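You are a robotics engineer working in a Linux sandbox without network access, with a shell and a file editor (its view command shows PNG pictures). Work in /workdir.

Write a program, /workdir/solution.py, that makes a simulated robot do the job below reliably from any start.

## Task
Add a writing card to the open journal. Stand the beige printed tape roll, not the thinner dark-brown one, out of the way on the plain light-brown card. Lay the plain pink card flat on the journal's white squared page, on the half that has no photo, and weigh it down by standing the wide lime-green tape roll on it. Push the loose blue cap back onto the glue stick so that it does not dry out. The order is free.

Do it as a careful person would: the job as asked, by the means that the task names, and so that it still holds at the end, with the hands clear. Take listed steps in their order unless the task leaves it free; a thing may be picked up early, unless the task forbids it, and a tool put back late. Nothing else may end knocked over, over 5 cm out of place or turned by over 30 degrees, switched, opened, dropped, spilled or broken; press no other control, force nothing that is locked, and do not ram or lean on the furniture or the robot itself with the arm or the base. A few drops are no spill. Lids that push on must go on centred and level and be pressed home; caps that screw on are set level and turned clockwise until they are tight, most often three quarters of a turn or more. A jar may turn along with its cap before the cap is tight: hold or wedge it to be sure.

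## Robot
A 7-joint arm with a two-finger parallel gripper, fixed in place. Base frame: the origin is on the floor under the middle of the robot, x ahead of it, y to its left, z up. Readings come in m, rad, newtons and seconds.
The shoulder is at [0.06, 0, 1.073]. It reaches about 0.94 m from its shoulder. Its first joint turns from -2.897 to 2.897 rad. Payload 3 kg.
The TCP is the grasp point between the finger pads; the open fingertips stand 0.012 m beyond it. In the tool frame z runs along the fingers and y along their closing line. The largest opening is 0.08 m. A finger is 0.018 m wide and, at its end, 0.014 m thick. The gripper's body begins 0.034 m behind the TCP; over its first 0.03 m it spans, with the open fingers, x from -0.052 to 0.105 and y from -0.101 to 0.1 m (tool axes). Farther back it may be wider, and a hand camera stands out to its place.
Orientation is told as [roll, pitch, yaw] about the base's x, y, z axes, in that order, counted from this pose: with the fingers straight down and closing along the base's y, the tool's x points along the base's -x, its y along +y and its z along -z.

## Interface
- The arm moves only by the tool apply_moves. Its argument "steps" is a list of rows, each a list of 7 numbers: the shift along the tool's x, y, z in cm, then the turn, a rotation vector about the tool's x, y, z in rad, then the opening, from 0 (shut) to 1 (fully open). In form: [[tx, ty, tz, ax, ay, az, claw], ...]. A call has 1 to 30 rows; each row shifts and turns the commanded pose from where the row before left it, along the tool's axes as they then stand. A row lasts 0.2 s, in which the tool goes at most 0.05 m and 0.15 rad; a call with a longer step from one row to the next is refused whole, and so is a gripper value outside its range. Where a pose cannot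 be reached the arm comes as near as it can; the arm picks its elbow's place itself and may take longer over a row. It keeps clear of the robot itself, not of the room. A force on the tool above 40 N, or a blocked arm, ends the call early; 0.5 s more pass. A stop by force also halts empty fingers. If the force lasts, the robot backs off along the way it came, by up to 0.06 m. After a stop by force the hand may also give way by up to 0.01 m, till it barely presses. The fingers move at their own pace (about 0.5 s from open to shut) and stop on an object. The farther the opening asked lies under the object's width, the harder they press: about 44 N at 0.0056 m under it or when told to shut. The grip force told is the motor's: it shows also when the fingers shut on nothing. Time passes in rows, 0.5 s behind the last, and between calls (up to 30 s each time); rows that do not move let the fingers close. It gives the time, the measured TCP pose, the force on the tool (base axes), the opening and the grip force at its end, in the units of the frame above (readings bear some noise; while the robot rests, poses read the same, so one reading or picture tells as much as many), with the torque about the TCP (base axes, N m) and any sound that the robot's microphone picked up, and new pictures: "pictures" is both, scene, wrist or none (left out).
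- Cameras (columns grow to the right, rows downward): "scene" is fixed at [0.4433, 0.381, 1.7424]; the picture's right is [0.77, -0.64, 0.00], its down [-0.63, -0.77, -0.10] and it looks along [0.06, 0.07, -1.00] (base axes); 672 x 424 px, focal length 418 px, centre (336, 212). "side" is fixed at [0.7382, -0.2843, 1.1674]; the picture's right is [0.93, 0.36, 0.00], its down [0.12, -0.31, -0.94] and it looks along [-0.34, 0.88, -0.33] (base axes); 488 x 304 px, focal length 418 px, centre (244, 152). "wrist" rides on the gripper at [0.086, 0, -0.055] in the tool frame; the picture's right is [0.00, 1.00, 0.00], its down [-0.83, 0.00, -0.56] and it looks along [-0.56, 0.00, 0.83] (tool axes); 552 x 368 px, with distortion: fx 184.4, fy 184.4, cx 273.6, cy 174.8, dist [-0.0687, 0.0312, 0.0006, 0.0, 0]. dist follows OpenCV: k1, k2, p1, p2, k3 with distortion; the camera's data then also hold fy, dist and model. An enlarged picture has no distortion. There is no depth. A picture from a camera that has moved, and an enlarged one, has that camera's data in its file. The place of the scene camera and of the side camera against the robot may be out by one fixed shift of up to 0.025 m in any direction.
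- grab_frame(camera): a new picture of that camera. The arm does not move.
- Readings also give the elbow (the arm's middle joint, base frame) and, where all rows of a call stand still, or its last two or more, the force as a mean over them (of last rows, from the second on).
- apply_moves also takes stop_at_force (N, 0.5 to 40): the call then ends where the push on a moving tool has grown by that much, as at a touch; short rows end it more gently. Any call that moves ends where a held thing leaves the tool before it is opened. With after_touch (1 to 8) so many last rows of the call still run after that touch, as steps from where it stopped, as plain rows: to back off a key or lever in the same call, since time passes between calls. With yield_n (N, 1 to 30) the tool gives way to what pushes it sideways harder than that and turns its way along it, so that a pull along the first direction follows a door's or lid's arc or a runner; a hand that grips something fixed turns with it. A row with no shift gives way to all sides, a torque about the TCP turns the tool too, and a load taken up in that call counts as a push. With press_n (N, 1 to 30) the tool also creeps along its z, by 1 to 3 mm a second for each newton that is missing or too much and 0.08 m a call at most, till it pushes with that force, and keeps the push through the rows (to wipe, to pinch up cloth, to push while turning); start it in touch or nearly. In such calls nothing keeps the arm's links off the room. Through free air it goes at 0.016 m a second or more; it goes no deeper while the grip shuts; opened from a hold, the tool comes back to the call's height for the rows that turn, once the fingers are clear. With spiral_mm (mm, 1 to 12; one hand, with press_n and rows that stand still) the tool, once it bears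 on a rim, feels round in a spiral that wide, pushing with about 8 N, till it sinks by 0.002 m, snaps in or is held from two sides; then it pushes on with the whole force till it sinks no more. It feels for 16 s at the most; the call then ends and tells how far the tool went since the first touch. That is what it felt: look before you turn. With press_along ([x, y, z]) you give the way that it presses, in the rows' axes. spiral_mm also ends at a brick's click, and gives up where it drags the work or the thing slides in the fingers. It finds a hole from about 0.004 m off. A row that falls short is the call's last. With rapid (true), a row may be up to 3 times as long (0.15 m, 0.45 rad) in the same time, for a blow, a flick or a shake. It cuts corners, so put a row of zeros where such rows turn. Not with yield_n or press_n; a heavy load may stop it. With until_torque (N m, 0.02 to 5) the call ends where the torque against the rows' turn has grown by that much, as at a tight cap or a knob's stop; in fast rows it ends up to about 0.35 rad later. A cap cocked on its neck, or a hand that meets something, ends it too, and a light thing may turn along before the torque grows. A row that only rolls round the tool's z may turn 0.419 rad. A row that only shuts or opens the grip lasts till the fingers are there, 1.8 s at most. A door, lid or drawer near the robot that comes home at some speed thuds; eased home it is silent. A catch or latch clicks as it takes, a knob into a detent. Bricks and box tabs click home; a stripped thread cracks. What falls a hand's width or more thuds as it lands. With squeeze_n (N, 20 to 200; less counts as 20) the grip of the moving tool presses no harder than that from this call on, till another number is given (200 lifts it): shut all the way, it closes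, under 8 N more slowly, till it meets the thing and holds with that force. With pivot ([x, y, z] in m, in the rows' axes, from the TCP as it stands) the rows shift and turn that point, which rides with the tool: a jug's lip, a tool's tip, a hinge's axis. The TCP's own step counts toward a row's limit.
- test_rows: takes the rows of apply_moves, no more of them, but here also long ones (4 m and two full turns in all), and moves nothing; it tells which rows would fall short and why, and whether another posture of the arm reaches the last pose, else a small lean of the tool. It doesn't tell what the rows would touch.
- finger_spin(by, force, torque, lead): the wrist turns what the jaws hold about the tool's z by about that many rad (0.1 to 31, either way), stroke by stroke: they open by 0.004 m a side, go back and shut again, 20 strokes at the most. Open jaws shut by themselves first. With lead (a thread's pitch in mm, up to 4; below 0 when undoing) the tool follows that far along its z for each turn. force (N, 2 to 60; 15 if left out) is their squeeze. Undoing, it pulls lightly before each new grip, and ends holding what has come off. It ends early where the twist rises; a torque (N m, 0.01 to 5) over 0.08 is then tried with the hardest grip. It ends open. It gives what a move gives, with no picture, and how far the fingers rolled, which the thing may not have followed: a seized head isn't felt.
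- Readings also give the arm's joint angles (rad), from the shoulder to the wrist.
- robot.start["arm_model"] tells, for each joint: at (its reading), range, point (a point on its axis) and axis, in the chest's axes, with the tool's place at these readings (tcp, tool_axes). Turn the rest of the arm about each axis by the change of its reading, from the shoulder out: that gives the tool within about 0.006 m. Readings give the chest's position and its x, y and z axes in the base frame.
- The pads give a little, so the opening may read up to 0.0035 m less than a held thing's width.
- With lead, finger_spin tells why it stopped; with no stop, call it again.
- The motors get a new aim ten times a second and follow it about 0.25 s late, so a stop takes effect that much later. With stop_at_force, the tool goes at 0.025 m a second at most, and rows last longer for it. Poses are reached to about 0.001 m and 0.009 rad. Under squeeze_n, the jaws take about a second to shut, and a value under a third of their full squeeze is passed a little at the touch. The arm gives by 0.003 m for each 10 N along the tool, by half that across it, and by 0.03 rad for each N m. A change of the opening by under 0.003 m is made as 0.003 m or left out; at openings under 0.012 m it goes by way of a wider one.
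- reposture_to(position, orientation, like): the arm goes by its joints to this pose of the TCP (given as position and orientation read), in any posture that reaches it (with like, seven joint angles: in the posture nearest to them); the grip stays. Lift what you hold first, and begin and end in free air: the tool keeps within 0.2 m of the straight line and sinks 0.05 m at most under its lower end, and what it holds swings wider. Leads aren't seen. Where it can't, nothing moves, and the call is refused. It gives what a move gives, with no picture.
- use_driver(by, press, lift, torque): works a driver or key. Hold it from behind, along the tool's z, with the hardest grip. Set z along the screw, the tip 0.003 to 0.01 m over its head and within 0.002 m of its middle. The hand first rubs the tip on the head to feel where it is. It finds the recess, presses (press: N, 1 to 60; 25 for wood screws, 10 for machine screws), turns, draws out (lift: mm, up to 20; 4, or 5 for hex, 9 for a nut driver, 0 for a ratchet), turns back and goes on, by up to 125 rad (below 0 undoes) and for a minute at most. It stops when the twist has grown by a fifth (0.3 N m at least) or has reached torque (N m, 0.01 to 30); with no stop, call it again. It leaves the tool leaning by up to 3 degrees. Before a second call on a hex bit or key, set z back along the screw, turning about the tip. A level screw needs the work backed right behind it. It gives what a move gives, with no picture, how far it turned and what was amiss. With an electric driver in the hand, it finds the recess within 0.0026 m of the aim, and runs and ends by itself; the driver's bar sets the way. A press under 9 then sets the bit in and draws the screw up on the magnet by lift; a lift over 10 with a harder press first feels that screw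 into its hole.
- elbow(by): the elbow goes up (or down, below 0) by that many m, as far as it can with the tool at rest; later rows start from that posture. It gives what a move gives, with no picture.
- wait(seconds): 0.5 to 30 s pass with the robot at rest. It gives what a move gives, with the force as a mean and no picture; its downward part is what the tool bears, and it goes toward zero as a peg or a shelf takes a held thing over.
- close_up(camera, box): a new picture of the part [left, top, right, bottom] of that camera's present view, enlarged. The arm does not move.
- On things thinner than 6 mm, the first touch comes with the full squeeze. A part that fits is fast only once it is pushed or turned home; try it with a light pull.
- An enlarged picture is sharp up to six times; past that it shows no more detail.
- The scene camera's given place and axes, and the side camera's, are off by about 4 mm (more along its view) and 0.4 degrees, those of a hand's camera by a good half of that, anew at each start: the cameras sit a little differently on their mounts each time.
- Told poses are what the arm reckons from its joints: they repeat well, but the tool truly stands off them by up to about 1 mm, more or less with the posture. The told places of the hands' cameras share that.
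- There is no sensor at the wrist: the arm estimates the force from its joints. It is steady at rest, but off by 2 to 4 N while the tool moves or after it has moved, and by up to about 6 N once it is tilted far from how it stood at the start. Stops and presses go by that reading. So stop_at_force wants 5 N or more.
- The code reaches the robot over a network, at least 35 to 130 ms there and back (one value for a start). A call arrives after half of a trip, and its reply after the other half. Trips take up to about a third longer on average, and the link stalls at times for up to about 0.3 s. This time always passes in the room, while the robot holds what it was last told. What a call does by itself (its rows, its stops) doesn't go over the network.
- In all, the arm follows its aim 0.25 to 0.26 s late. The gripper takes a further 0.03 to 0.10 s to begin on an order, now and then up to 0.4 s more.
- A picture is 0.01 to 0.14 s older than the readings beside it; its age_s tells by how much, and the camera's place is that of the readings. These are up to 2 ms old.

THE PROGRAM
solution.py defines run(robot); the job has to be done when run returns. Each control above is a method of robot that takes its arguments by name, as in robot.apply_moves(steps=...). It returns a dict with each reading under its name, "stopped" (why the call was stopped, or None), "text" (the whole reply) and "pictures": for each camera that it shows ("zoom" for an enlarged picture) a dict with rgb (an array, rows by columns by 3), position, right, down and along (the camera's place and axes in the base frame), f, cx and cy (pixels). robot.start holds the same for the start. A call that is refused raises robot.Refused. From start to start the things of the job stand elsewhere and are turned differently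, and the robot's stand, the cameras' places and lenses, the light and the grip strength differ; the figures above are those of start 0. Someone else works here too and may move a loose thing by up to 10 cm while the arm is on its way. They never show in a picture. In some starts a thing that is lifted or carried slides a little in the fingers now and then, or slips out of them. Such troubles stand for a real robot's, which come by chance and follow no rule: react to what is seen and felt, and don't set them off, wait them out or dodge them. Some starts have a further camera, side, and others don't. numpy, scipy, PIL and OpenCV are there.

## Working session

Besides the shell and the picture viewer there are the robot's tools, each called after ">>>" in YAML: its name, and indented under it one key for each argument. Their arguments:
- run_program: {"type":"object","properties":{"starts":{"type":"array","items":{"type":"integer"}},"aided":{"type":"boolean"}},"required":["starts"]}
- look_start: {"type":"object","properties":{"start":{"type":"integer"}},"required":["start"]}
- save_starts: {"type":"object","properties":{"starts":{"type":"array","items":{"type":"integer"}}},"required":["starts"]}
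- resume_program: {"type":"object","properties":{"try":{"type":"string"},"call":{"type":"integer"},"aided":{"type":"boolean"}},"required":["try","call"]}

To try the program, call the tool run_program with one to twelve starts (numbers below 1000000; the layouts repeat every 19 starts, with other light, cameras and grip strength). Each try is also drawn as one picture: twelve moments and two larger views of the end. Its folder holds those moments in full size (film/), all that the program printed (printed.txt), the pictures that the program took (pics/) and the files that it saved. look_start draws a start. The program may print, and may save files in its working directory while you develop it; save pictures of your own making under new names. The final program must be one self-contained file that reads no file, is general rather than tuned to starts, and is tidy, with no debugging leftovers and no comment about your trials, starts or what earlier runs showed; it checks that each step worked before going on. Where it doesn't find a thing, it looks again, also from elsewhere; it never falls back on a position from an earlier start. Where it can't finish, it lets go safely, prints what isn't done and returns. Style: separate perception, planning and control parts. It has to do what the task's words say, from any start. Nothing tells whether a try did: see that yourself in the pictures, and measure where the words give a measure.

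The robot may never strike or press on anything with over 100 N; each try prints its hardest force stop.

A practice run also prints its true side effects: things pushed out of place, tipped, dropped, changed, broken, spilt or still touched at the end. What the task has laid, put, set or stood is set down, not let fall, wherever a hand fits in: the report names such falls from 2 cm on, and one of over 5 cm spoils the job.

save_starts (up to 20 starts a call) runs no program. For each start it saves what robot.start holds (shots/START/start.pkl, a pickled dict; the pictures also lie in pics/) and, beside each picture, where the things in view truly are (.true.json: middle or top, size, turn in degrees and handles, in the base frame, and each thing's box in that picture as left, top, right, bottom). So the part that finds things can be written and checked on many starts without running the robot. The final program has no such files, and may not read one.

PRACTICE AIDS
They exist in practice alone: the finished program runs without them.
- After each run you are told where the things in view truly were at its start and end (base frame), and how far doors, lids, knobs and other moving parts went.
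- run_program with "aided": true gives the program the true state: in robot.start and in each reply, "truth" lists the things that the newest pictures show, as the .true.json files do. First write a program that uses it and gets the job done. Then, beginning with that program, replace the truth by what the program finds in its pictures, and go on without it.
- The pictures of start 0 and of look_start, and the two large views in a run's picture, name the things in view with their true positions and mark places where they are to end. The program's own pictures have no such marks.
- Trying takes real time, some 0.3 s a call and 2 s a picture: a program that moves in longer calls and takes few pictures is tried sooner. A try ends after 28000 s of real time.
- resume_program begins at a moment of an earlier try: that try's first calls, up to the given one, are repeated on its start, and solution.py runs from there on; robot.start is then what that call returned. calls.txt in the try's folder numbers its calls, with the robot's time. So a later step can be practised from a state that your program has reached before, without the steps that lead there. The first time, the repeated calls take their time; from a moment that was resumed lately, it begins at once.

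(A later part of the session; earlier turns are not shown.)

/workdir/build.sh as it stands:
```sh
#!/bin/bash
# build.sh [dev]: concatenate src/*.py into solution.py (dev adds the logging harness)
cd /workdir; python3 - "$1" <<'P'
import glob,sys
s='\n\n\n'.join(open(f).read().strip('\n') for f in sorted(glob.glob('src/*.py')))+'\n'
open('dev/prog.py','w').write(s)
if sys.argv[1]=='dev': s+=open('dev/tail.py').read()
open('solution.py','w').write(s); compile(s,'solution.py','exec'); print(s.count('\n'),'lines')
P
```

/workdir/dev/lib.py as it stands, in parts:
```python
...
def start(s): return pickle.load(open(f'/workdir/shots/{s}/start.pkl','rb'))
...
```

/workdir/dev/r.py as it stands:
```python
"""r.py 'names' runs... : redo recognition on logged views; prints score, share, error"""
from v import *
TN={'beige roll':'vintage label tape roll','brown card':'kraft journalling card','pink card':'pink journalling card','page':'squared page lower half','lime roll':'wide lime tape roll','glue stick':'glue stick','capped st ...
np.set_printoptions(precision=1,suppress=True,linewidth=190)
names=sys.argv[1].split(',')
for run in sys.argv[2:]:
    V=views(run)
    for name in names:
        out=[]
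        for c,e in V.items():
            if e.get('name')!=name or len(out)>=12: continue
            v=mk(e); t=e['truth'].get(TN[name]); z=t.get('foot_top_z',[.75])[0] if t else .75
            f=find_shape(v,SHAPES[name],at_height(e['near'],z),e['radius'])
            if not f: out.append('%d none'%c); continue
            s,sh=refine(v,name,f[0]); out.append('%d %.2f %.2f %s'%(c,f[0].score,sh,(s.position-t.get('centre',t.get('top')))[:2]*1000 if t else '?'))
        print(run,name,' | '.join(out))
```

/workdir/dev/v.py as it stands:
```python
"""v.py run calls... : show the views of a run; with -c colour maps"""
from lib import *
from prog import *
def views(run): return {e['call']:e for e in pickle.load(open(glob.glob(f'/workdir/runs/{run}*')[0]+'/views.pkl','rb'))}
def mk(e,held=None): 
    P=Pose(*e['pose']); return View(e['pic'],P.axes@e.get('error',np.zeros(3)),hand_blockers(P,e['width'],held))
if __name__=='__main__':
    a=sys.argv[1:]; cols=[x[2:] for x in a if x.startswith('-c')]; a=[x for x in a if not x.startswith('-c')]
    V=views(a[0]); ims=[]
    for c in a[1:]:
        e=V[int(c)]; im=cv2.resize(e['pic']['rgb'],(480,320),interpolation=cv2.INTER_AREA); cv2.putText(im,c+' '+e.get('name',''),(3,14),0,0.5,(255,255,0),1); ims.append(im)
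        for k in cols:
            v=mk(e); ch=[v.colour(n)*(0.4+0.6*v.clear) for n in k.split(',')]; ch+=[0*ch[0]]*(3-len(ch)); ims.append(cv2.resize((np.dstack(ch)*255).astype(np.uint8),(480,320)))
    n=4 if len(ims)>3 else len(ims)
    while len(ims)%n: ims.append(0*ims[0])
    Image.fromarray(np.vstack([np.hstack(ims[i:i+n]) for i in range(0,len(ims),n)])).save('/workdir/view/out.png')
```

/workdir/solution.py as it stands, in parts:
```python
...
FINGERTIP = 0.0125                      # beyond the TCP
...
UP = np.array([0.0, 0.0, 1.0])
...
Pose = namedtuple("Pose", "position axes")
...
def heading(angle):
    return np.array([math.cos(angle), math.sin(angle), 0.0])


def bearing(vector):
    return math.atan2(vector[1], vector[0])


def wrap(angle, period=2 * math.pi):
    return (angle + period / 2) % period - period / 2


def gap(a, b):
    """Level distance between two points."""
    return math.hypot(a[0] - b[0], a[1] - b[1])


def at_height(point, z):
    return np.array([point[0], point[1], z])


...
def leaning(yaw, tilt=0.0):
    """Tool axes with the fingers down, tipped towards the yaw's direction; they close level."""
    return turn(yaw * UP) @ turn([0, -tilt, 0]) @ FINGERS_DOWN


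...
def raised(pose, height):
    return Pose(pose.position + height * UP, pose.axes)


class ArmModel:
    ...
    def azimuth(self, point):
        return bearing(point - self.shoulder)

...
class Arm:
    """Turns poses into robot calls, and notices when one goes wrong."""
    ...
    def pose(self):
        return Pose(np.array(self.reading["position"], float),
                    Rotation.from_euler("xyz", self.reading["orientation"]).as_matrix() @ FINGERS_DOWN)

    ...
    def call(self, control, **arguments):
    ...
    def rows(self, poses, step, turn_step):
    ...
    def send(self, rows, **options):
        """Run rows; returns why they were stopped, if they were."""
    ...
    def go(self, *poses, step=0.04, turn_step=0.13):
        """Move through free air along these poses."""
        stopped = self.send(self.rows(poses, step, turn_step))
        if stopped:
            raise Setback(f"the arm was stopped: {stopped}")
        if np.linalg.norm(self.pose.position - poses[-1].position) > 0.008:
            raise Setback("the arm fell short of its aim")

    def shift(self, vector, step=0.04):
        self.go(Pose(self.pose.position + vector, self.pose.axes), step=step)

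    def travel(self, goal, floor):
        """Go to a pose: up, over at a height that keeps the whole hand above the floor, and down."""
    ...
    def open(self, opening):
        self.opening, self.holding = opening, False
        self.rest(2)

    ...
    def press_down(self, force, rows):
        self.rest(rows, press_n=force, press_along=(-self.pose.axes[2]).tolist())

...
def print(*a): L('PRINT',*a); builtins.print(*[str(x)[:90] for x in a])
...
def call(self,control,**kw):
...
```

>>> run_program:
  starts: [1,3,7,9]
  aided: true

```text
start 1: the program ran to its end; ended at 266 s after 198 calls; force stops 0; side effects: none; picture: runs/016_start1/film.png
truly, at the start (base frame, m): vintage label tape roll middle [0.451, 0.713, 0.767], turned -31.0 degrees; kraft journalling card middle [0.327, 0.509, 0.75], turned -103.0 degrees; pink journalling card middle [0.363, 0.333, 0.75], turned -77.0 degrees; squared page lower half top [0.471, 0.699, 0.754], turned 2.0 degrees; wide lime tape roll middle [0.209, 0.731, 0.766], turned 157.0 degrees; glue stick middle [0.757, 0.387, 0.79], turned 154.0 degrees; pen cap middle [0.16, 0.549, 0.756], turned 2.0 degrees; black journal pen middle [0.106, 0.547, 0.755], turned 2.0 degrees; meadow sticker photo middle [0.077, 0.616, 0.751], turned 0.0 degrees; beach sticker photo middle [-0.007, 0.616, 0.751], turned 0.0 degrees; floral washi strip middle [0.08, 0.692, 0.751], turned 1.0 degrees; sticker liner board middle [0.035, 0.68, 0.751], turned 0.0 degrees
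truly, at the end (base frame, m): vintage label tape roll middle [0.327, 0.51, 0.763], turned -27.0 degrees; kraft journalling card middle [0.327, 0.509, 0.75], turned -103.0 degrees; pink journalling card middle [0.471, 0.707, 0.755], turned 1.0 degrees; squared page lower half top [0.471, 0.699, 0.754], turned 2.0 degrees; wide lime tape roll middle [0.472, 0.709, 0.771], turned 138.0 degrees; glue stick middle [0.756, 0.388, 0.79], turned 153.0 degrees; glue cap middle [0.756, 0.388, 0.829], turned -21.0 degrees; double-sided tape roll middle [0.838, 0.588, 0.754], turned -93.0 degrees; small kraft tape roll middle [0.723, 0.66, 0.756], turned -78.0 degrees; playground photo middle [0.808, 0.661, 0.751], its own corners [[0.78, 0.599, 0.751], [0.856, 0.613, 0.751], [0.835, 0.723, 0.751], [0.76, 0.709, 0.751]], 100% lying open; botanical book page middle [0.828, 0.658, 0.75], its own corners [[0.79, 0.57, 0.75], [0.908, 0.605, 0.75], [0.866, 0.747, 0.75], [0.748, 0.712, 0.75]], 100% lying open; bead page marker middle [0.537, 0.643, 0.755], turned to 0.4 degrees (shut -100.0, open 100.0); bead page marker middle [0.521, 0.642, 0.755], turned to 0.4 degrees (shut -100.0, open 100.0); black tape roll middle [0.717, 0.719, 0.756], turned -125.0 degrees; navy tape roll middle [0.794, 0.715, 0.757], turned 16.0 degrees; poem page middle [0.906, 0.685, 0.751], its own corners [[0.795, 0.633, 0.751], [0.935, 0.566, 0.75], [1.015, 0.737, 0.763], [0.878, 0.805, 0.75]], 100% lying open
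truly, parts that move: bead page marker turns from -100 (shut) to 100 (open) degrees: 0.4 at the start, 0.4 to 0.4 on the way, 0.4 at the end; bead page marker turns from -100 (shut) to 100 (open) degrees: 0.4 at the start, 0.4 to 0.4 on the way, 0.4 at the end; squared page turns from 0 (shut) to 180 (open) degrees: 180 at the start, 180 to 180 on the way, 180 at the end; journal front cover turns from 0 (shut) to 180 (open) degrees: 180 at the start, 180 to 180 on the way, 180 at the end; checked page turns from 0 (shut) to 180 (open) degrees: -0 at the start, -0 to -0 on the way, -0 at the end; tea-stained page turns from 0 (shut) to 180 (open) degrees: -0 at the start, -0 to -0 on the way, -0 at the end; blue page turns from 0 (shut) to 180 (open) degrees: -0 at the start, -0 to -0 on the way, -0 at the end; wallet flap turns from 179 (shut) to 0 (open) degrees: -0 at the start, -0 to -0 on the way, -0 at the end
Setback: it slipped out of the fingers
Setback: it slipped out of the fingers
Setback: the arm fell short of its aim
All done.

start 3: the program ran to its end; ended at 376 s after 261 calls; force stops 1, the hardest at 107 N; side effects: none; picture: runs/016_start3/film.png
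truly, at the start (base frame, m): vintage label tape roll middle [0.631, 0.505, 0.767], turned -54.0 degrees; kraft journalling card middle [0.302, 0.394, 0.75], turned 59.0 degrees; pink journalling card middle [0.405, 0.268, 0.75], turned 140.0 degrees; squared page lower half top [0.651, 0.48, 0.754], turned -43.0 degrees; wide lime tape roll middle [0.488, 0.687, 0.766], turned 112.0 degrees; glue stick middle [0.774, -0.098, 0.79], turned 30.0 degrees; pen cap middle [0.324, 0.594, 0.756], turned -43.0 degrees; black journal pen middle [0.285, 0.63, 0.755], turned -43.0 degrees; meadow sticker photo middle [0.313, 0.699, 0.751], turned -45.0 degrees; floral washi strip middle [0.369, 0.751, 0.751], turned -44.0 degrees; beach sticker photo middle [0.254, 0.759, 0.751], turned -45.0 degrees; sticker liner board middle [0.329, 0.774, 0.751], turned -45.0 degrees; star washi strip middle [0.395, 0.776, 0.751], turned -46.0 degrees; navy paper sleeve middle [0.599, 0.678, 0.752], turned -36.0 degrees; squared page middle [0.69, 0.519, 0.754], turned to 180.0 degrees (shut 0.0, open 180.0); journal front cover middle [0.689, 0.52, 0.752], turned to 180.0 degrees (shut 0.0, open 180.0)
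truly, at the end (base frame, m): vintage label tape roll middle [0.303, 0.395, 0.763], turned -38.0 degrees; kraft journalling card middle [0.302, 0.394, 0.75], turned 59.0 degrees; pink journalling card middle [0.656, 0.487, 0.755], turned 137.0 degrees; squared page lower half top [0.651, 0.48, 0.754], turned -43.0 degrees; wide lime tape roll middle [0.658, 0.486, 0.771], turned 93.0 degrees; glue stick middle [0.773, -0.098, 0.79], turned 30.0 degrees; glue cap middle [0.773, -0.098, 0.829], turned -71.0 degrees; double-sided tape roll middle [0.832, 0.141, 0.754], turned -138.0 degrees; botanical book page middle [0.874, 0.198, 0.75], its own corners [[0.785, 0.162, 0.75], [0.893, 0.104, 0.75], [0.963, 0.234, 0.75], [0.856, 0.293, 0.75]], 100% lying open; poem page middle [0.949, 0.162, 0.751], its own corners [[0.833, 0.204, 0.751], [0.884, 0.057, 0.75], [1.062, 0.121, 0.763], [1.013, 0.267, 0.75]], 100% lying open; playground photo middle [0.862, 0.215, 0.751], its own corners [[0.799, 0.19, 0.751], [0.862, 0.147, 0.751], [0.925, 0.239, 0.751], [0.862, 0.282, 0.751]], 100% lying open; small kraft tape roll middle [0.802, 0.274, 0.756], turned -123.0 degrees; charcoal tape roll middle [0.936, 0.241, 0.761], turned 18.0 degrees; peach paper sheet middle [0.949, 0.231, 0.75], its own corners [[0.844, 0.195, 0.75], [0.959, 0.121, 0.75], [1.053, 0.267, 0.75], [0.938, 0.341, 0.75]], 100% lying open; navy tape roll middle [0.89, 0.262, 0.757], turned -29.0 degrees; scalloped note card middle [0.947, 0.26, 0.751], its own corners [[0.908, 0.262, 0.751], [0.964, 0.226, 0.751], [0.985, 0.259, 0.75], [0.929, 0.294, 0.751]], 100% lying open
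truly, parts that move: squared page turns from 0 (shut) to 180 (open) degrees: 180 at the start, 180 to 180 on the way, 180 at the end; journal front cover turns from 0 (shut) to 180 (open) degrees: 180 at the start, 180 to 180 on the way, 180 at the end; checked page turns from 0 (shut) to 180 (open) degrees: -0 at the start, -0 to -0 on the way, -0 at the end; tea-stained page turns from 0 (shut) to 180 (open) degrees: -0 at the start, -0 to -0 on the way, -0 at the end; blue page turns from 0 (shut) to 180 (open) degrees: -0 at the start, -0 to -0 on the way, -0 at the end; wallet flap turns from 179 (shut) to 0 (open) degrees: -0 at the start, -0 to -0 on the way, -0 at the end; bead page marker turns from -100 (shut) to 100 (open) degrees: 0.4 at the start, 0.4 to 0.4 on the way, 0.4 at the end; bead page marker turns from -100 (shut) to 100 (open) degrees: 0.4 at the start, 0.4 to 0.4 on the way, 0.4 at the end
Setback: the beige roll has moved
Setback: the beige roll has moved
Setback: the pink card does not come to lie over the edge
Setback: the arm fell short of its aim
All done.

start 7: the program ran to its end; ended at 437 s after 343 calls; force stops 1, the hardest at 68 N; side effects: none; picture: runs/016_start7/film.png
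truly, at the start (base frame, m): vintage label tape roll middle [0.667, -0.455, 0.767], turned -166.0 degrees; kraft journalling card middle [0.362, -0.337, 0.75], turned -72.0 degrees; pink journalling card middle [0.342, -0.545, 0.75], turned -39.0 degrees; squared page lower half top [0.649, -0.471, 0.754], turned -88.0 degrees; wide lime tape roll middle [0.681, -0.209, 0.766], turned 67.0 degrees; glue stick middle [0.243, -0.613, 0.79], turned -158.0 degrees; black journal pen middle [0.497, -0.106, 0.755], turned -88.0 degrees; beach sticker photo middle [0.566, 0.007, 0.751], turned -90.0 degrees; meadow sticker photo middle [0.566, -0.077, 0.751], turned -90.0 degrees; pen cap middle [0.499, -0.16, 0.756], turned -88.0 degrees; sticker liner board middle [0.63, -0.035, 0.751], turned -90.0 degrees; vintage washi strip middle [0.642, 0.01, 0.751], turned -88.0 degrees; floral washi strip middle [0.642, -0.08, 0.751], turned -89.0 degrees; navy washi strip middle [0.678, 0.01, 0.751], turned -90.0 degrees; cream journalling card middle [0.64, 0.115, 0.75], turned -86.0 degrees; star washi strip middle [0.678, -0.08, 0.751], turned -91.0 degrees
truly, at the end (base frame, m): vintage label tape roll middle [0.362, -0.338, 0.763], turned -178.0 degrees; kraft journalling card middle [0.362, -0.337, 0.75], turned -71.0 degrees; pink journalling card middle [0.65, -0.466, 0.755], turned -90.0 degrees; squared page lower half top [0.649, -0.471, 0.754], turned -88.0 degrees; wide lime tape roll middle [0.651, -0.469, 0.771], turned 47.0 degrees; glue stick middle [0.243, -0.613, 0.79], turned -158.0 degrees; squared page middle [0.706, -0.471, 0.754], turned to 180.0 degrees (shut 0.0, open 180.0); journal front cover middle [0.705, -0.47, 0.752], turned to 180.0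 degrees (shut 0.0, open 180.0); bead page marker middle [0.592, -0.521, 0.755], turned to 0.4 degrees (shut -100.0, open 100.0); bead page marker middle [0.593, -0.537, 0.755], turned to 0.4 degrees (shut -100.0, open 100.0); bedroom photo middle [0.751, -0.467, 0.755], turned -90.0 degrees; checked page middle [0.709, -0.568, 0.757], turned to -0.0 degrees (shut 0.0, open 180.0); tea-stained page middle [0.709, -0.57, 0.756], turned to -0.0 degrees (shut 0.0, open 180.0); blue page middle [0.709, -0.572, 0.755], turned to -0.0 degrees (shut 0.0, open 180.0); journal middle [0.709, -0.574, 0.752], turned -88.0 degrees; lake photo middle [0.75, -0.569, 0.757], turned -91.0 degrees
truly, parts that move: bead page marker turns from -100 (shut) to 100 (open) degrees: 0.4 at the start, 0.4 to 0.4 on the way, 0.4 at the end; bead page marker turns from -100 (shut) to 100 (open) degrees: 0.4 at the start, 0.4 to 0.4 on the way, 0.4 at the end; checked page turns from 0 (shut) to 180 (open) degrees: -0 at the start, -0 to -0 on the way, -0 at the end; tea-stained page turns from 0 (shut) to 180 (open) degrees: -0 at the start, -0 to -0 on the way, -0 at the end; blue page turns from 0 (shut) to 180 (open) degrees: -0 at the start, -0 to -0 on the way, -0 at the end; squared page turns from 0 (shut) to 180 (open) degrees: 180 at the start, 180 to 180 on the way, 180 at the end; journal front cover turns from 0 (shut) to 180 (open) degrees: 180 at the start, 180 to 180 on the way, 180 at the end; wallet flap turns from 179 (shut) to 0 (open) degrees: -0 at the start, -0 to -0 on the way, -0 at the end
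Setback: the cap has moved
Setback: the cap has moved
Setback: the cap has moved
Setback: the cap has moved
Setback: the cap has moved
Setback: the cap has moved
Setback: the cap has moved
Setback: the cap has moved
Setback: the cap has moved
Setback: the cap has moved
Setback: the cap has moved
Setback: the cap has moved
Setback: the cap has moved
Setback: the cap has moved
Setback: the cap has moved
Not done: push the cap onto the glue stick

start 9: the program ran to its end; ended at 1279 s after 815 calls; force stops 9, the hardest at 122 N; side effects: none; picture: runs/016_start9/film.png
truly, at the start (base frame, m): vintage label tape roll middle [0.598, 0.552, 0.767], turned 152.0 degrees; kraft journalling card middle [0.228, 0.457, 0.75], turned -107.0 degrees; pink journalling card middle [0.327, 0.315, 0.75], turned 86.0 degrees; squared page lower half top [0.58, 0.55, 0.754], turned -43.0 degrees; wide lime tape roll middle [0.417, 0.758, 0.766], turned 112.0 degrees; glue stick middle [0.637, -0.063, 0.79], turned -111.0 degrees; glue cap middle [0.566, 0.269, 0.764], turned -45.0 degrees
truly, at the end (base frame, m): vintage label tape roll middle [0.23, 0.459, 0.763], turned 176.0 degrees; kraft journalling card middle [0.229, 0.458, 0.75], turned -107.0 degrees; pink journalling card middle [0.266, 0.357, 0.75], turned 82.0 degrees; squared page lower half top [0.58, 0.55, 0.754], turned -43.0 degrees; wide lime tape roll middle [0.417, 0.758, 0.766], turned 112.0 degrees; glue stick middle [0.637, -0.062, 0.79], turned -112.0 degrees; glue cap middle [0.637, -0.062, 0.829], turned -79.0 degrees; double-sided tape roll middle [0.761, 0.212, 0.754], turned -138.0 degrees; botanical book page middle [0.804, 0.269, 0.75], its own corners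 [[0.714, 0.233, 0.75], [0.822, 0.175, 0.75], [0.893, 0.305, 0.75], [0.785, 0.363, 0.75]], 100% lying open; playground photo middle [0.791, 0.285, 0.751], its own corners [[0.728, 0.261, 0.751], [0.791, 0.218, 0.751], [0.854, 0.31, 0.751], [0.791, 0.353, 0.751]], 100% lying open; poem page middle [0.878, 0.233, 0.751], its own corners [[0.762, 0.275, 0.751], [0.814, 0.128, 0.75], [0.991, 0.192, 0.763], [0.942, 0.338, 0.75]], 100% lying open; small kraft tape roll middle [0.731, 0.344, 0.756], turned -123.0 degrees
truly, parts that move: bead page marker turns from -100 (shut) to 100 (open) degrees: 0.4 at the start, 0.4 to 0.4 on the way, 0.4 at the end; bead page marker turns from -100 (shut) to 100 (open) degrees: 0.4 at the start, 0.4 to 0.4 on the way, 0.4 at the end; squared page turns from 0 (shut) to 180 (open) degrees: 180 at the start, 180 to 180 on the way, 180 at the end; journal front cover turns from 0 (shut) to 180 (open) degrees: 180 at the start, 180 to 180 on the way, 180 at the end; checked page turns from 0 (shut) to 180 (open) degrees: -0 at the start, -0 to -0 on the way, -0 at the end; tea-stained page turns from 0 (shut) to 180 (open) degrees: -0 at the start, -0 to -0 on the way, -0 at the end; blue page turns from 0 (shut) to 180 (open) degrees: -0 at the start, -0 to -0 on the way, -0 at the end; page marker knot turns from -85 (shut) to 85 (open) degrees: -0 at the start, -0 to -0 on the way, -0 at the end
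Setback: the beige roll has moved
Setback: the pink card does not come to lie over the edge
Setback: the pink card does not come to lie over the edge
Setback: the pink card has moved
Setback: the pink card has moved
Setback: the pink card has moved
Setback: the pink card is not on the page yet
Setback: the pink card is not on the page yet
Setback: the pink card is not on the page yet
Setback: the pink card is not on the page yet
Setback: the pink card is not on the page yet
Setback: the arm fell short of its aim
Setback: the pink card has moved
Setback: the pink card has moved
Setback: the pink card has moved
Setback: the pink card has moved
Setback: the pink card has moved
Setback: the pink card is not on the page yet
Setback: the pink card is not on the page yet
Setback: the pink card is not on the page yet
Setback: the pink card is not on the page yet
Setback: the pink card is not on the page yet
Setback: the pink card has moved
Setback: the pink card has moved
Setback: the pink card has moved
Setback: the pink card has moved
Setback: the pink card does not come to lie over the edge
Setback: the pink card is not on the page yet
Setback: the pink card is not on the page yet
Setback: the pink card is not on the page yet
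Setback: the pink card is not on the page yet
Setback: the pink card is not on the page yet
Not done: lay the pink card on the free half of the page
Not done: stand the lime tape roll on the pink card
```

```bash
cd /workdir
sed -i "s/^def print(\*a): .*/def print(*a): L('PRINT',*a); str(a[0]).startswith('Setback') or builtins.print(*a)/" dev/tail.py
for s in 3 7 9; do echo == $s; grep -n "press_n" runs/016_start$s/log.txt | grep stopped | cut -c1-220; done; grep -A28 -m1 "^slide_card" runs/016_start3/log.txt | cut -c1-200; grep -c . runs/016_start3/calls.txt; grep -i -m3 "107\|over 40\|above" runs/016_start3/calls.txt | cut -c1-400
```

```text
== 3
148:  #101 apply 30 {'press_n': 12} t 134.0 [0.4048, 0.2666, 0.7624] F [-4.3, -1.1, 10.2] w 0.0604 stopped in row 2: the force on the tool passed its limit at 107 N (the readings are from after the s
== 7
107:  #76 apply 18 {'press_n': 12} t 106.9 [0.3429, -0.5474, 0.7646] F [0.4, -0.4, 2.7] w 0.0406 stopped in row 2: the force on the tool passed its limit at 68 N (the readings are from after the st
== 9
229:  #168 apply 18 {'press_n': 12} t 261.7 [0.3034, 0.3441, 0.7628] F [0.9, -0.4, 1.4] w 0.06 stopped in row 3: the force on the tool passed its limit at 115 N (the readings are from after the s
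244:  #181 apply 18 {'press_n': 12} t 280.6 [0.3036, 0.3443, 0.7626] F [-0.7, -3.3, 8.1] w 0.06 stopped in row 3: the force on the tool passed its limit at 113 N (the readings are from after the s
365:  #274 apply 18 {'press_n': 12} t 431.0 [0.3081, 0.3477, 0.7633] F [0.1, -0.1, 0.8] w 0.06 stopped in row 3: the force on the tool passed its limit at 51 N (the readings are from after the st
785:  #566 apply 18 {'press_n': 12} t 897.5 [0.2615, 0.3503, 0.763] F [0.6, 0.0, -0.4] w 0.06 stopped in row 2: the force on the tool passed its limit at 113 N (the readings are from after the s
902:  #656 apply 18 {'press_n': 12} t 1041.2 [0.2897, 0.3126, 0.7629] F [1.1, 0.5, -0.4] w 0.06 stopped in row 3: the force on the tool passed its limit at 68 N (the readings are from after the st
917:  #669 apply 18 {'press_n': 12} t 1059.4 [0.29, 0.3122, 0.7626] F [-0.1, 0.9, 8.8] w 0.06 stopped in row 2: the force on the tool passed its limit at 118 N (the readings are from after the s
932:  #682 apply 18 {'press_n': 12} t 1077.8 [0.2896, 0.3125, 0.7627] F [0.0, -1.2, 4.4] w 0.06 stopped in row 3: the force on the tool passed its limit at 122 N (the readings are from after the s
1017:  #746 apply 18 {'press_n': 12} t 1178.4 [0.2652, 0.3556, 0.7629] F [0.0, -1.3, 3.8] w 0.06 stopped in row 3: the force on the tool passed its limit at 108 N (the readings are from after the s
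slide_card
  slide 0.06 [np.float64(-1.36), np.float64(-1.06), np.float64(-0.78)] [array([0.4046, 0.2669]), array([0.4636, 0.1303]), array([ 0.5227, -0.0063])] 0.2
  #94 apply 11  t 123.4 [0.4045, 0.267, 0.8731] F [-0.4, 0.5, -0.3] w 0.0601 
  #95 apply 2  t 124.4 [0.4044, 0.2665, 0.8136] F [0.3, 1.9, -0.1] w 0.0601 
  #96 apply 10 {'stop_at_force': 6} t 126.9 [0.4052, 0.2672, 0.7741] F [-0.4, -0.2, -0.2] w 0.0601 
  #97 apply 24 {'stop_at_force': 6} t 130.5 [0.4047, 0.2674, 0.7626] F [0.6, 0.3, -0.7] w 0.0604 stopped in row 15: the force on the tool changed by as much as was asked; the commanded pose now lie
  #98 apply 13 {'stop_at_force': 6} t 131.8 [0.4047, 0.2673, 0.7626] F [0.0, -0.2, -0.5] w 0.0601 stopped in row 4: the force on the tool changed by as much as was asked; the commanded pose now lies
  #99 SEE pink card [0.405  0.2668 0.7501] 50.2 score 0.43 err [-0.  -1.2]
  #100 apply 3 {'press_n': 12} t 133.1 [0.4048, 0.2674, 0.7624] F [-3.4, -2.3, 13.0] w 0.0604 
  #101 apply 30 {'press_n': 12} t 134.0 [0.4048, 0.2666, 0.7624] F [-4.3, -1.1, 10.2] w 0.0604 stopped in row 2: the force on the tool passed its limit at 107 N (the readings are from after the s
  #102 apply 4  t 135.3 [0.4051, 0.2672, 0.7767] F [-0.1, 1.4, -1.1] w 0.0601 
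locate pink card
  #103 apply 3  t 136.5 [0.4052, 0.2663, 0.8727] F [-0.4, 0.9, -1.2] w 0.0601 
  #104 apply 11  t 139.3 [0.4049, 0.2674, 0.9004] F [-0.8, 1.4, -1.3] w 0.0601 
  #105 SEE pink card [0.4052 0.267  0.7501] 50.0 score 1.00 err [ 0.2 -1. ]
slide_card
  slide 0.06 [np.float64(-1.36), np.float64(-1.06), np.float64(-0.78)] [array([0.4052, 0.267 ]), array([0.4639, 0.1304]), array([ 0.5227, -0.0063])] 0.1
  #107 apply 11  t 142.5 [0.4054, 0.2674, 0.8726] F [0.2, 2.1, -0.4] w 0.0601 
  #108 apply 2  t 143.5 [0.4052, 0.2671, 0.8135] F [-0.5, 1.4, -0.2] w 0.0601 
  #109 apply 10 {'stop_at_force': 6} t 146.1 [0.4055, 0.2671, 0.7739] F [0.0, 1.0, -0.3] w 0.0601 
  #110 apply 24 {'stop_at_force': 6} t 149.3 [0.4048, 0.2673, 0.7625] F [-0.1, 0.9, 1.0] w 0.0601 stopped in row 13: the force on the tool changed by as much as was asked; the commanded pose now lie
  #111 apply 12 {'stop_at_force': 6} t 150.6 [0.4047, 0.2673, 0.7625] F [-0.2, 0.9, 0.4] w 0.0604 stopped in row 4: the force on the tool changed by as much as was asked; the commanded pose now lies
  #112 SEE pink card [0.4053 0.2671 0.7501] 50.2 score 0.43 err [ 0.3 -0.9]
  #113 apply 3 {'press_n': 12} t 151.9 [0.4049, 0.2674, 0.7624] F [-3.4, -1.4, 13.3] w 0.0604 
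   TRUE pink jour [0.441, 0.189, 0.75] 139.0 0
  #114 apply 30 {'press_n': 12} t 158.4 [0.4411, 0.1872, 0.7623] F [-3.5, 6.9, 12.3] w 0.0601 
   TRUE pink jour [0.477, 0.107, 0.75] 138.0 0
  #115 apply 30 {'press_n': 12} t 165.0 [0.4772, 0.1048, 0.7621] F [-4.1, 6.1, 11.5] w 0.0601 
   TRUE pink jour [0.512, 0.026, 0.75] 136.0 0
261
80 107.7 s apply_moves
81 107.7 s close_up
82 107.8 s close_up
```

```bash
cd /workdir && grep -B7 -A2 "PRINT Setback" runs/016_start1/log.txt | cut -c1-190; grep -A22 "^carry cap" runs/016_start1/log.txt | cut -c1-190 | tail -30
```

```text
  #40 apply 11 {'stop_at_force': 6} t 59.7 [0.4495, 0.7143, 0.7738] F [-0.4, 0.5, -0.4] w 0.0795 
  #41 SEE beige roll [0.4514 0.715  0.7544] -118.0 score 0.54 err [0.4 2. ]
  #42 apply 1 {'stop_at_force': 6} t 60.7 [0.4517, 0.7155, 0.773] F [-0.3, 0.5, 0.0] w 0.0795 
  #43 apply 3 {'squeeze_n': 30} t 62.9 [0.4517, 0.7156, 0.7733] F [-0.3, 0.4, -0.1] w 0.0462 
carry beige roll
  #44 apply 2  t 63.9 [0.4517, 0.7152, 0.7994] F [0.3, 0.4, 0.1] w 0.0465 
  #45 apply 7  t 64.7 [0.4407, 0.6978, 0.7994] F [-0.7, 0.9, -0.6] w 0.0192 stopped in row 1: the held thing left the tool; the commanded pose is now the measured one
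PRINT Setback: it slipped out of the fingers
recover
  #46 apply 2  t 66.6 [0.4401, 0.6971, 0.7995] F [-0.7, 0.7, -0.6] w 0.0402 
--
  #151 SEE cap [0.6599 0.4912 0.7504] -139.5 score 0.88 err [-0.1  1.2]
  #152 apply 11 {'stop_at_force': 6} t 210.6 [0.66, 0.4907, 0.7706] F [0.5, 0.1, 0.0] w 0.0546 
  #153 SEE cap [0.6596 0.4904 0.7504] -137.5 score 0.74 err [-0.4  0.4]
  #154 apply 1 {'stop_at_force': 6} t 211.5 [0.6599, 0.4909, 0.7699] F [0.4, -0.1, 0.1] w 0.0546 
  #155 apply 3 {'squeeze_n': 40} t 212.9 [0.6601, 0.4907, 0.7702] F [0.0, -0.8, 0.6] w 0.0261 
carry cap
  #156 apply 9  t 214.2 [0.6601, 0.4904, 0.8245] F [0.0, 0.1, -1.0] w 0.0 stopped in row 5: the held thing left the tool; the commanded pose is now the measured one
PRINT Setback: it slipped out of the fingers
recover
  #157 apply 2  t 215.4 [0.6601, 0.4904, 0.8248] F [-0.3, 0.0, -0.5] w 0.0399 
--
   TRUE glue cap [0.755, 0.386, 0.83] -20.0 1
  #178 apply 20 {'stop_at_force': 6} t 242.5 [0.7547, 0.3859, 0.8375] F [0.2, -0.4, 0.8] w 0.0252 stopped in row 20: the force on the tool changed by as much as was asked; the commanded pose
  #179 apply 4 {'stop_at_force': 6} t 243.8 [0.7551, 0.3863, 0.8373] F [-0.6, -1.3, 4.9] w 0.0252 
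  #180 apply 8 {'press_n': 15} t 246.0 [0.7556, 0.3865, 0.837] F [-2.0, -1.8, 14.9] w 0.0252 
  #181 apply 8 {'press_n': 30} t 248.2 [0.7572, 0.3875, 0.836] F [-3.4, -1.8, 26.7] w 0.0252 
  #182 apply 2  t 250.2 [0.758, 0.3884, 0.836] F [0.5, 0.7, -0.4] w 0.0552 
  #183 apply 5  t 251.8 [0.755, 0.3861, 0.8553] F [0.9, 1.3, 0.1] w 0.0552 
PRINT Setback: the arm fell short of its aim
recover
  #184 apply 2  t 252.8 [0.7551, 0.3861, 0.8552] F [0.8, 1.3, 0.1] w 0.0552 
  #163 apply 1  t 223.7 [0.658, 0.4924, 0.8742] F [0.7, 0.3, 0.0] w 0.0549 
  #164 apply 2  t 224.6 [0.6597, 0.4918, 0.8135] F [1.5, 0.0, -0.5] w 0.0549 
  #165 SEE cap [0.6603 0.4908 0.7504] -139.0 score 0.84 err [ 0.3 -0.2]
  #166 apply 11 {'stop_at_force': 6} t 227.6 [0.66, 0.4907, 0.7697] F [0.1, 0.2, 0.5] w 0.0549 
  #167 SEE cap [0.6598 0.4912 0.7504] -137.9 score 0.74 err [-0.2  0.2]
  #168 apply 1 {'stop_at_force': 6} t 228.5 [0.6601, 0.4907, 0.77] F [-0.7, 0.0, 0.4] w 0.0549 
  #169 apply 3 {'squeeze_n': 40} t 229.9 [0.6598, 0.491, 0.771] F [-0.6, 0.0, 0.2] w 0.0252 
carry cap
   TRUE glue cap [0.659, 0.491, 0.883] -10.0 0
  #170 apply 8  t 232.1 [0.6592, 0.4909, 0.8895] F [0.2, 0.8, -1.2] w 0.0252 
   TRUE glue cap [0.758, 0.389, 0.885] -20.0 1
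  #171 apply 5  t 234.4 [0.7575, 0.3894, 0.8915] F [0.7, -0.4, -0.4] w 0.0252 
centre_cap
   TRUE glue cap [0.757, 0.388, 0.857] -20.0 0
  #172 apply 3  t 235.7 [0.7566, 0.3877, 0.8639] F [0.8, -0.5, -0.1] w 0.0252 
  held cap [ 2.5979  0.3699 -2.1945] tilt -1.6 share 0.42 ('err', array([ 1.349 ,  1.0967, -1.2999]), 0)
  #174 SEE glue stick [0.7569 0.388  0.7504] -149.5 score 0.72 err [-0.1  1. ]
   TRUE glue cap [0.755, 0.386, 0.857] -20.0 0
  #175 apply 1  t 237.5 [0.7551, 0.3864, 0.8637] F [0.8, -0.5, -0.4] w 0.0252 
  held cap [ 2.2422  0.3414 -2.0382] tilt -1.7 share 0.42 ('err', array([ 1.5393,  1.5917, -1.3441]), 0)
  #177 SEE glue stick [0.7567 0.3877 0.7504] -149.4 score 0.50 err [-0.3  0.7]
  -> [0.7549 0.3863 0.8374]
   TRUE glue cap [0.755, 0.386, 0.83] -20.0 1
  #178 apply 20 {'stop_at_force': 6} t 242.5 [0.7547, 0.3859, 0.8375] F [0.2, -0.4, 0.8] w 0.0252 stopped in row 20: the force on the tool changed by as much as was asked; the commanded pose
  #179 apply 4 {'stop_at_force': 6} t 243.8 [0.7551, 0.3863, 0.8373] F [-0.6, -1.3, 4.9] w 0.0252 
  #180 apply 8 {'press_n': 15} t 246.0 [0.7556, 0.3865, 0.837] F [-2.0, -1.8, 14.9] w 0.0252 
  #181 apply 8 {'press_n': 30} t 248.2 [0.7572, 0.3875, 0.836] F [-3.4, -1.8, 26.7] w 0.0252 
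  #182 apply 2  t 250.2 [0.758, 0.3884, 0.836] F [0.5, 0.7, -0.4] w 0.0552 
  #183 apply 5  t 251.8 [0.755, 0.3861, 0.8553] F [0.9, 1.3, 0.1] w 0.0552 
PRINT Setback: the arm fell short of its aim
```

```bash
cd /workdir && for s in 3 7 9; do echo == $s; grep -E "^  slide|press_n': 12|TRUE pink|PRINT" runs/016_start$s/log.txt | sed 's/np.float64//g; s/array//g; s/{.press_n.: 12}//; s/the force on the tool passed its limit at//; s/(the read.*//' | grep -v "apply 3  t\|not on the page\|cap has" | cut -c1-130 | head -48; done
```

```text
== 3
PRINT Setback: the beige roll has moved
PRINT Setback: the beige roll has moved
  slide 0.06 [(-1.36), (-1.06), (-0.78)] [([0.4046, 0.2669]), ([0.4636, 0.1303]), ([ 0.5227, -0.0063])] 0.2
  #101 apply 30  t 134.0 [0.4048, 0.2666, 0.7624] F [-4.3, -1.1, 10.2] w 0.0604 stopped in row 2:  107 N 
  slide 0.06 [(-1.36), (-1.06), (-0.78)] [([0.4052, 0.267 ]), ([0.4639, 0.1304]), ([ 0.5227, -0.0063])] 0.1
   TRUE pink jour [0.441, 0.189, 0.75] 139.0 0
  #114 apply 30  t 158.4 [0.4411, 0.1872, 0.7623] F [-3.5, 6.9, 12.3] w 0.0601 
   TRUE pink jour [0.477, 0.107, 0.75] 138.0 0
  #115 apply 30  t 165.0 [0.4772, 0.1048, 0.7621] F [-4.1, 6.1, 11.5] w 0.0601 
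   TRUE pink jour [0.512, 0.026, 0.75] 136.0 0
  #116 apply 30  t 171.6 [0.5118, 0.0232, 0.7623] F [-3.8, 6.2, 12.2] w 0.0601 
   TRUE pink jour [0.524, -0.002, 0.75] 136.0 0
  #117 apply 10  t 174.2 [0.5241, -0.0044, 0.7622] F [-1.4, 6.2, 11.7] w 0.0601 
  slide 0.06 [(-0.77), (-0.77), (-0.78)] [([ 0.5225, -0.0043]), ([ 0.5226, -0.0053]), ([ 0.5227, -0.0063])] 0.0
  #130 apply 2  t 192.0 [0.5233, -0.005, 0.7625] F [-0.2, 2.7, 9.5] w 0.0601 
  slide 0.06 [(-0.78), (-0.78), (-0.78)] [([ 0.5229, -0.0049]), ([ 0.5228, -0.0056]), ([ 0.5227, -0.0063])] 0.0
  #143 apply 2  t 209.6 [0.5234, -0.0053, 0.7626] F [-2.6, 3.7, 9.4] w 0.0601 
PRINT Setback: the pink card does not come to lie over the edge
  slide 0.06 [(-0.77), (-0.76), (-0.75)] [([ 0.5233, -0.005 ]), ([ 0.5302, -0.0126]), ([ 0.5372, -0.0201])] 0.1
   TRUE pink jour [0.54, -0.018, 0.75] 134.0 0
  #165 apply 8  t 244.4 [0.5382, -0.0187, 0.7622] F [-4.4, 3.2, 10.7] w 0.0601 
   TRUE pink jour [0.54, -0.018, 0.771] 134.0 0
   TRUE pink jour [0.553, -0.005, 0.818] 134.0 43
   TRUE pink jour [0.553, -0.005, 0.838] 134.0 43
   TRUE pink jour [0.661, 0.49, 0.837] 137.0 43
   TRUE pink jour [0.661, 0.492, 0.789] 138.0 42
   TRUE pink jour [0.658, 0.489, 0.782] 137.0 33
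   TRUE pink jour [0.656, 0.487, 0.755] 137.0 0
PRINT Setback: the arm fell short of its aim
PRINT All done.
== 7
  slide 0.04 [(-1.16), (-1.18), (-1.2)] [([ 0.342 , -0.5469]), ([ 0.342 , -0.5169]), ([ 0.342 , -0.4969])] 0.4
  #76 apply 18  t 106.9 [0.3429, -0.5474, 0.7646] F [0.4, -0.4, 2.7] w 0.0406 stopped in row 2:  68 N 
  slide 0.04 [(-1.16), (-1.18), (-1.2)] [([ 0.3431, -0.5485]), ([ 0.3431, -0.5185]), ([ 0.3431, -0.4985])] 0.4
   TRUE pink jour [0.341, -0.502, 0.75] -39.0 0
  #89 apply 18  t 131.3 [0.3425, -0.5014, 0.7633] F [1.0, -7.1, 12.9] w 0.0403 
  slide 0.06 [(0.37), (0.19), (-0.34)] [([ 0.3415, -0.5015]), ([ 0.3203, -0.4803]), ([ 0.2178, -0.4601])] 0.5
   TRUE pink jour [0.268, -0.47, 0.75] -71.0 0
  #102 apply 30  t 155.3 [0.2667, -0.4711, 0.7634] F [4.7, -1.9, 11.4] w 0.0603 
   TRUE pink jour [0.222, -0.462, 0.75] -89.0 0
  #103 apply 16  t 159.1 [0.2205, -0.4626, 0.7632] F [4.6, -1.6, 11.3] w 0.0603 
   TRUE pink jour [0.22, -0.462, 0.771] -90.0 0
   TRUE pink jour [0.239, -0.462, 0.82] -90.0 43
   TRUE pink jour [0.664, -0.465, 0.817] -88.0 43
   TRUE pink jour [0.664, -0.467, 0.79] -88.0 43
   TRUE pink jour [0.658, -0.467, 0.783] -89.0 35
   TRUE pink jour [0.65, -0.466, 0.755] -90.0 0
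PRINT Not done: push the cap onto the glue stick
== 9
   TRUE pink jour [0.4, 0.257, 0.75] 85.0 0
PRINT Setback: the beige roll has moved
  slide 0.06 [(0.83), (0.77), (0.72)] [([0.4006, 0.2563]), ([0.3881, 0.2779]), ([0.3756, 0.2996])] 0.5
   TRUE pink jour [0.376, 0.298, 0.75] 84.0 0
  #94 apply 18  t 138.8 [0.3774, 0.2987, 0.7625] F [2.5, -5.8, 10.4] w 0.0597 
  slide 0.06 [(0.71), (0.65), (0.6)] [([0.3755, 0.2984]), ([0.363, 0.32 ]), ([0.3505, 0.3417])] 0.5
   TRUE pink jour [0.352, 0.341, 0.75] 84.0 0
  #107 apply 18  t 161.6 [0.3524, 0.3403, 0.7622] F [3.8, -4.6, 11.0] w 0.0599 
  slide 0.06 [(0.6), (0.56), (0.51)] [([0.3514, 0.3412]), ([0.3264, 0.3412]), ([0.3014, 0.3412])] 0.4
   TRUE pink jour [0.305, 0.343, 0.75] 84.0 0
  #120 apply 18  t 183.6 [0.3039, 0.343, 0.7624] F [5.3, -0.1, 11.7] w 0.0595 
  slide 0.06 [(0.52), (0.47), (0.41)] [([0.3055, 0.3418]), ([0.2805, 0.3418]), ([0.2555, 0.3418])] 0.3
   TRUE pink jour [0.257, 0.344, 0.75] 83.0 0
  #133 apply 18  t 205.7 [0.2574, 0.3433, 0.7624] F [6.3, -0.9, 12.1] w 0.0595 
PRINT Setback: the pink card does not come to lie over the edge
  slide 0.06 [(0.41), (0.46), (0.51)] [([0.2562, 0.343 ]), ([0.2812, 0.343 ]), ([0.3062, 0.343 ])] 0.1
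   TRUE pink jour [0.304, 0.345, 0.75] 84.0 0
  #155 apply 18  t 242.8 [0.3061, 0.3442, 0.7623] F [-4.9, -0.4, 11.7] w 0.0597 
  slide 0.06 [(0.51), (0.46), (0.41)] [([0.305 , 0.3439]), ([0.28  , 0.3439]), ([0.255 , 0.3439])] 0.3
  #168 apply 18  t 261.7 [0.3034, 0.3441, 0.7628] F [0.9, -0.4, 1.4] w 0.06 stopped in row 3:  115 N 
  slide 0.06 [(0.51), (0.46), (0.41)] [([0.3049, 0.3439]), ([0.2799, 0.3439]), ([0.2549, 0.3439])] 0.3
  #181 apply 18  t 280.6 [0.3036, 0.3443, 0.7626] F [-0.7, -3.3, 8.1] w 0.06 stopped in row 3:  113 N 
  slide 0.06 [(0.51), (0.46), (0.4)] [([0.3055, 0.3445]), ([0.2805, 0.3445]), ([0.2555, 0.3445])] 0.3
   TRUE pink jour [0.258, 0.346, 0.75] 83.0 0
  #194 apply 18  t 302.2 [0.2581, 0.3457, 0.7625] F [5.8, -1.9, 12.5] w 0.0604 
PRINT Setback: the pink card does not come to lie over the edge
  slide 0.06 [(0.4), (0.45), (0.5)] [([0.2573, 0.3451]), ([0.2823, 0.3451]), ([0.3073, 0.3451])] 0.1
   TRUE pink jour [0.306, 0.346, 0.75] 83.0 0
  #216 apply 18  t 339.2 [0.3072, 0.3464, 0.7622] F [-6.0, -0.8, 11.2] w 0.0599 
  slide 0.06 [(0.5), (0.45), (0.4)] [([0.3067, 0.3453]), ([0.2817, 0.3453]), ([0.2567, 0.3453])] 0.3
   TRUE pink jour [0.258, 0.348, 0.75] 83.0 0
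  #229 apply 18  t 361.3 [0.2586, 0.347, 0.7624] F [5.9, -1.4, 10.8] w 0.0595 
  slide 0.06 [(0.4), (0.45), (0.5)] [([0.2587, 0.3472]), ([0.2837, 0.3472]), ([0.3087, 0.3472])] 0.2
PRINT Setback: the pink card has moved
  slide 0.06 [(0.4), (0.45), (0.5)] [([0.2589, 0.347 ]), ([0.2839, 0.347 ]), ([0.3089, 0.347 ])] 0.1
   TRUE pink jour [0.309, 0.349, 0.75] 83.0 0
  #261 apply 18  t 412.4 [0.3084, 0.3477, 0.7625] F [-6.0, -1.1, 10.9] w 0.0597 
  slide 0.06 [(0.5), (0.45), (0.39)] [([0.3097, 0.3479]), ([0.2847, 0.3479]), ([0.2597, 0.3479])] 0.3
  #274 apply 18  t 431.0 [0.3081, 0.3477, 0.7633] F [0.1, -0.1, 0.8] w 0.06 stopped in row 3:  51 N 
  slide 0.06 [(0.49), (0.45), (0.39)] [([0.309, 0.348]), ([0.284, 0.348]), ([0.259, 0.348])] 0.3
PRINT Setback: the pink card has moved
  slide 0.06 [(0.49), (0.45), (0.39)] [([0.3094, 0.348 ]), ([0.2844, 0.348 ]), ([0.2594, 0.348 ])] 0.3
PRINT Setback: the pink card has moved
PRINT Setback: the arm fell short of its aim
  slide 0.06 [(0.49), (0.44), (0.39)] [([0.3096, 0.3483]), ([0.2846, 0.3483]), ([0.2596, 0.3483])] 0.3
   TRUE pink jour [0.261, 0.351, 0.75] 82.0 0
  #393 apply 18  t 613.1 [0.2607, 0.3492, 0.7623] F [5.4, -1.0, 11.4] w 0.0599 
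  slide 0.06 [(0.39), (0.44), (0.49)] [([0.261 , 0.3499]), ([0.286 , 0.3499]), ([0.311 , 0.3499])] 0.1
```

```bash
cd /workdir && cat > dev/x1.py <<'E'

import re
def run(robot):
    arm=Arm(robot); m=arm.model; PK='pink journalling card'
    def tr():
        r=arm.call('grab_frame',camera='wrist'); t=[x for x in r['truth'] if x['name']==PK][0]; return np.array(t['centre']),math.radians(t['yaw'])+math.pi/2
    t=[x for x in robot.start['truth'] if x['name']==PK][0]; c=np.array(t['centre']); arm.opening=0.06
    arm.travel(Pose(c+0.06*UP,leaning(m.azimuth(c))),0.86); rng=np.random.default_rng(0); res={}
    log=open('log.txt','w'); c0=None
    for k in range(14):
        for mode in 'ABCDEF':
            if mode in 'AD':
                for _ in range(4):
                    c,y=tr(); yaw=wrap(y+math.pi/2-m.azimuth(c),math.pi)+m.azimuth(c)
                    if gap(c,arm.pose.position)<0.006: break
                    arm.go(Pose(c+0.03*UP,leaning(yaw)))
                if c0 is None: c0=c
            else: c=at_height(arm.pose.position,0.75)
            tilt=0.12 if mode=='C' else 0; F=7 if mode=='D' else 20 if mode=='F' else 12
            P=Pose(c+FINGERTIP*UP,leaning(yaw,tilt)); arm.go(raised(P,0.005)); arm.send(arm.rows([raised(P,-0.005)],0.001,0.05),stop_at_force=6)
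            if mode!='E': arm.press_down(F,3)
            d=heading(rng.uniform(0,6.3)) if gap(c,c0)<0.015 else heading(bearing(c0-c)+rng.uniform(-.5,.5))
            steps=[.0003,.0006,.001,.0015,.002,.0025,.003,.003,.003] if mode=='B' else [.003]*6
            ax=arm.pose.axes; rows=[[*(100*s*d@ax).tolist(),0,0,0,0.75] for s in steps]
            st=arm.send(rows,press_n=F,press_along=(-ax[2]).tolist())
            res.setdefault(mode,[]).append(int(re.search(r'at (\d+) N',st).group(1)) if st else 0)
            log.write(f"{mode} {st and st[:70]} {(d@ax).round(2)} {arm.pose.position} {arm.reading['contact_force']}\n")
            arm.shift(0.012*UP)
    for k,v in res.items(): print(k,v)
E
./build.sh; cat dev/x1.py >> solution.py
```

```text
1424 lines
```

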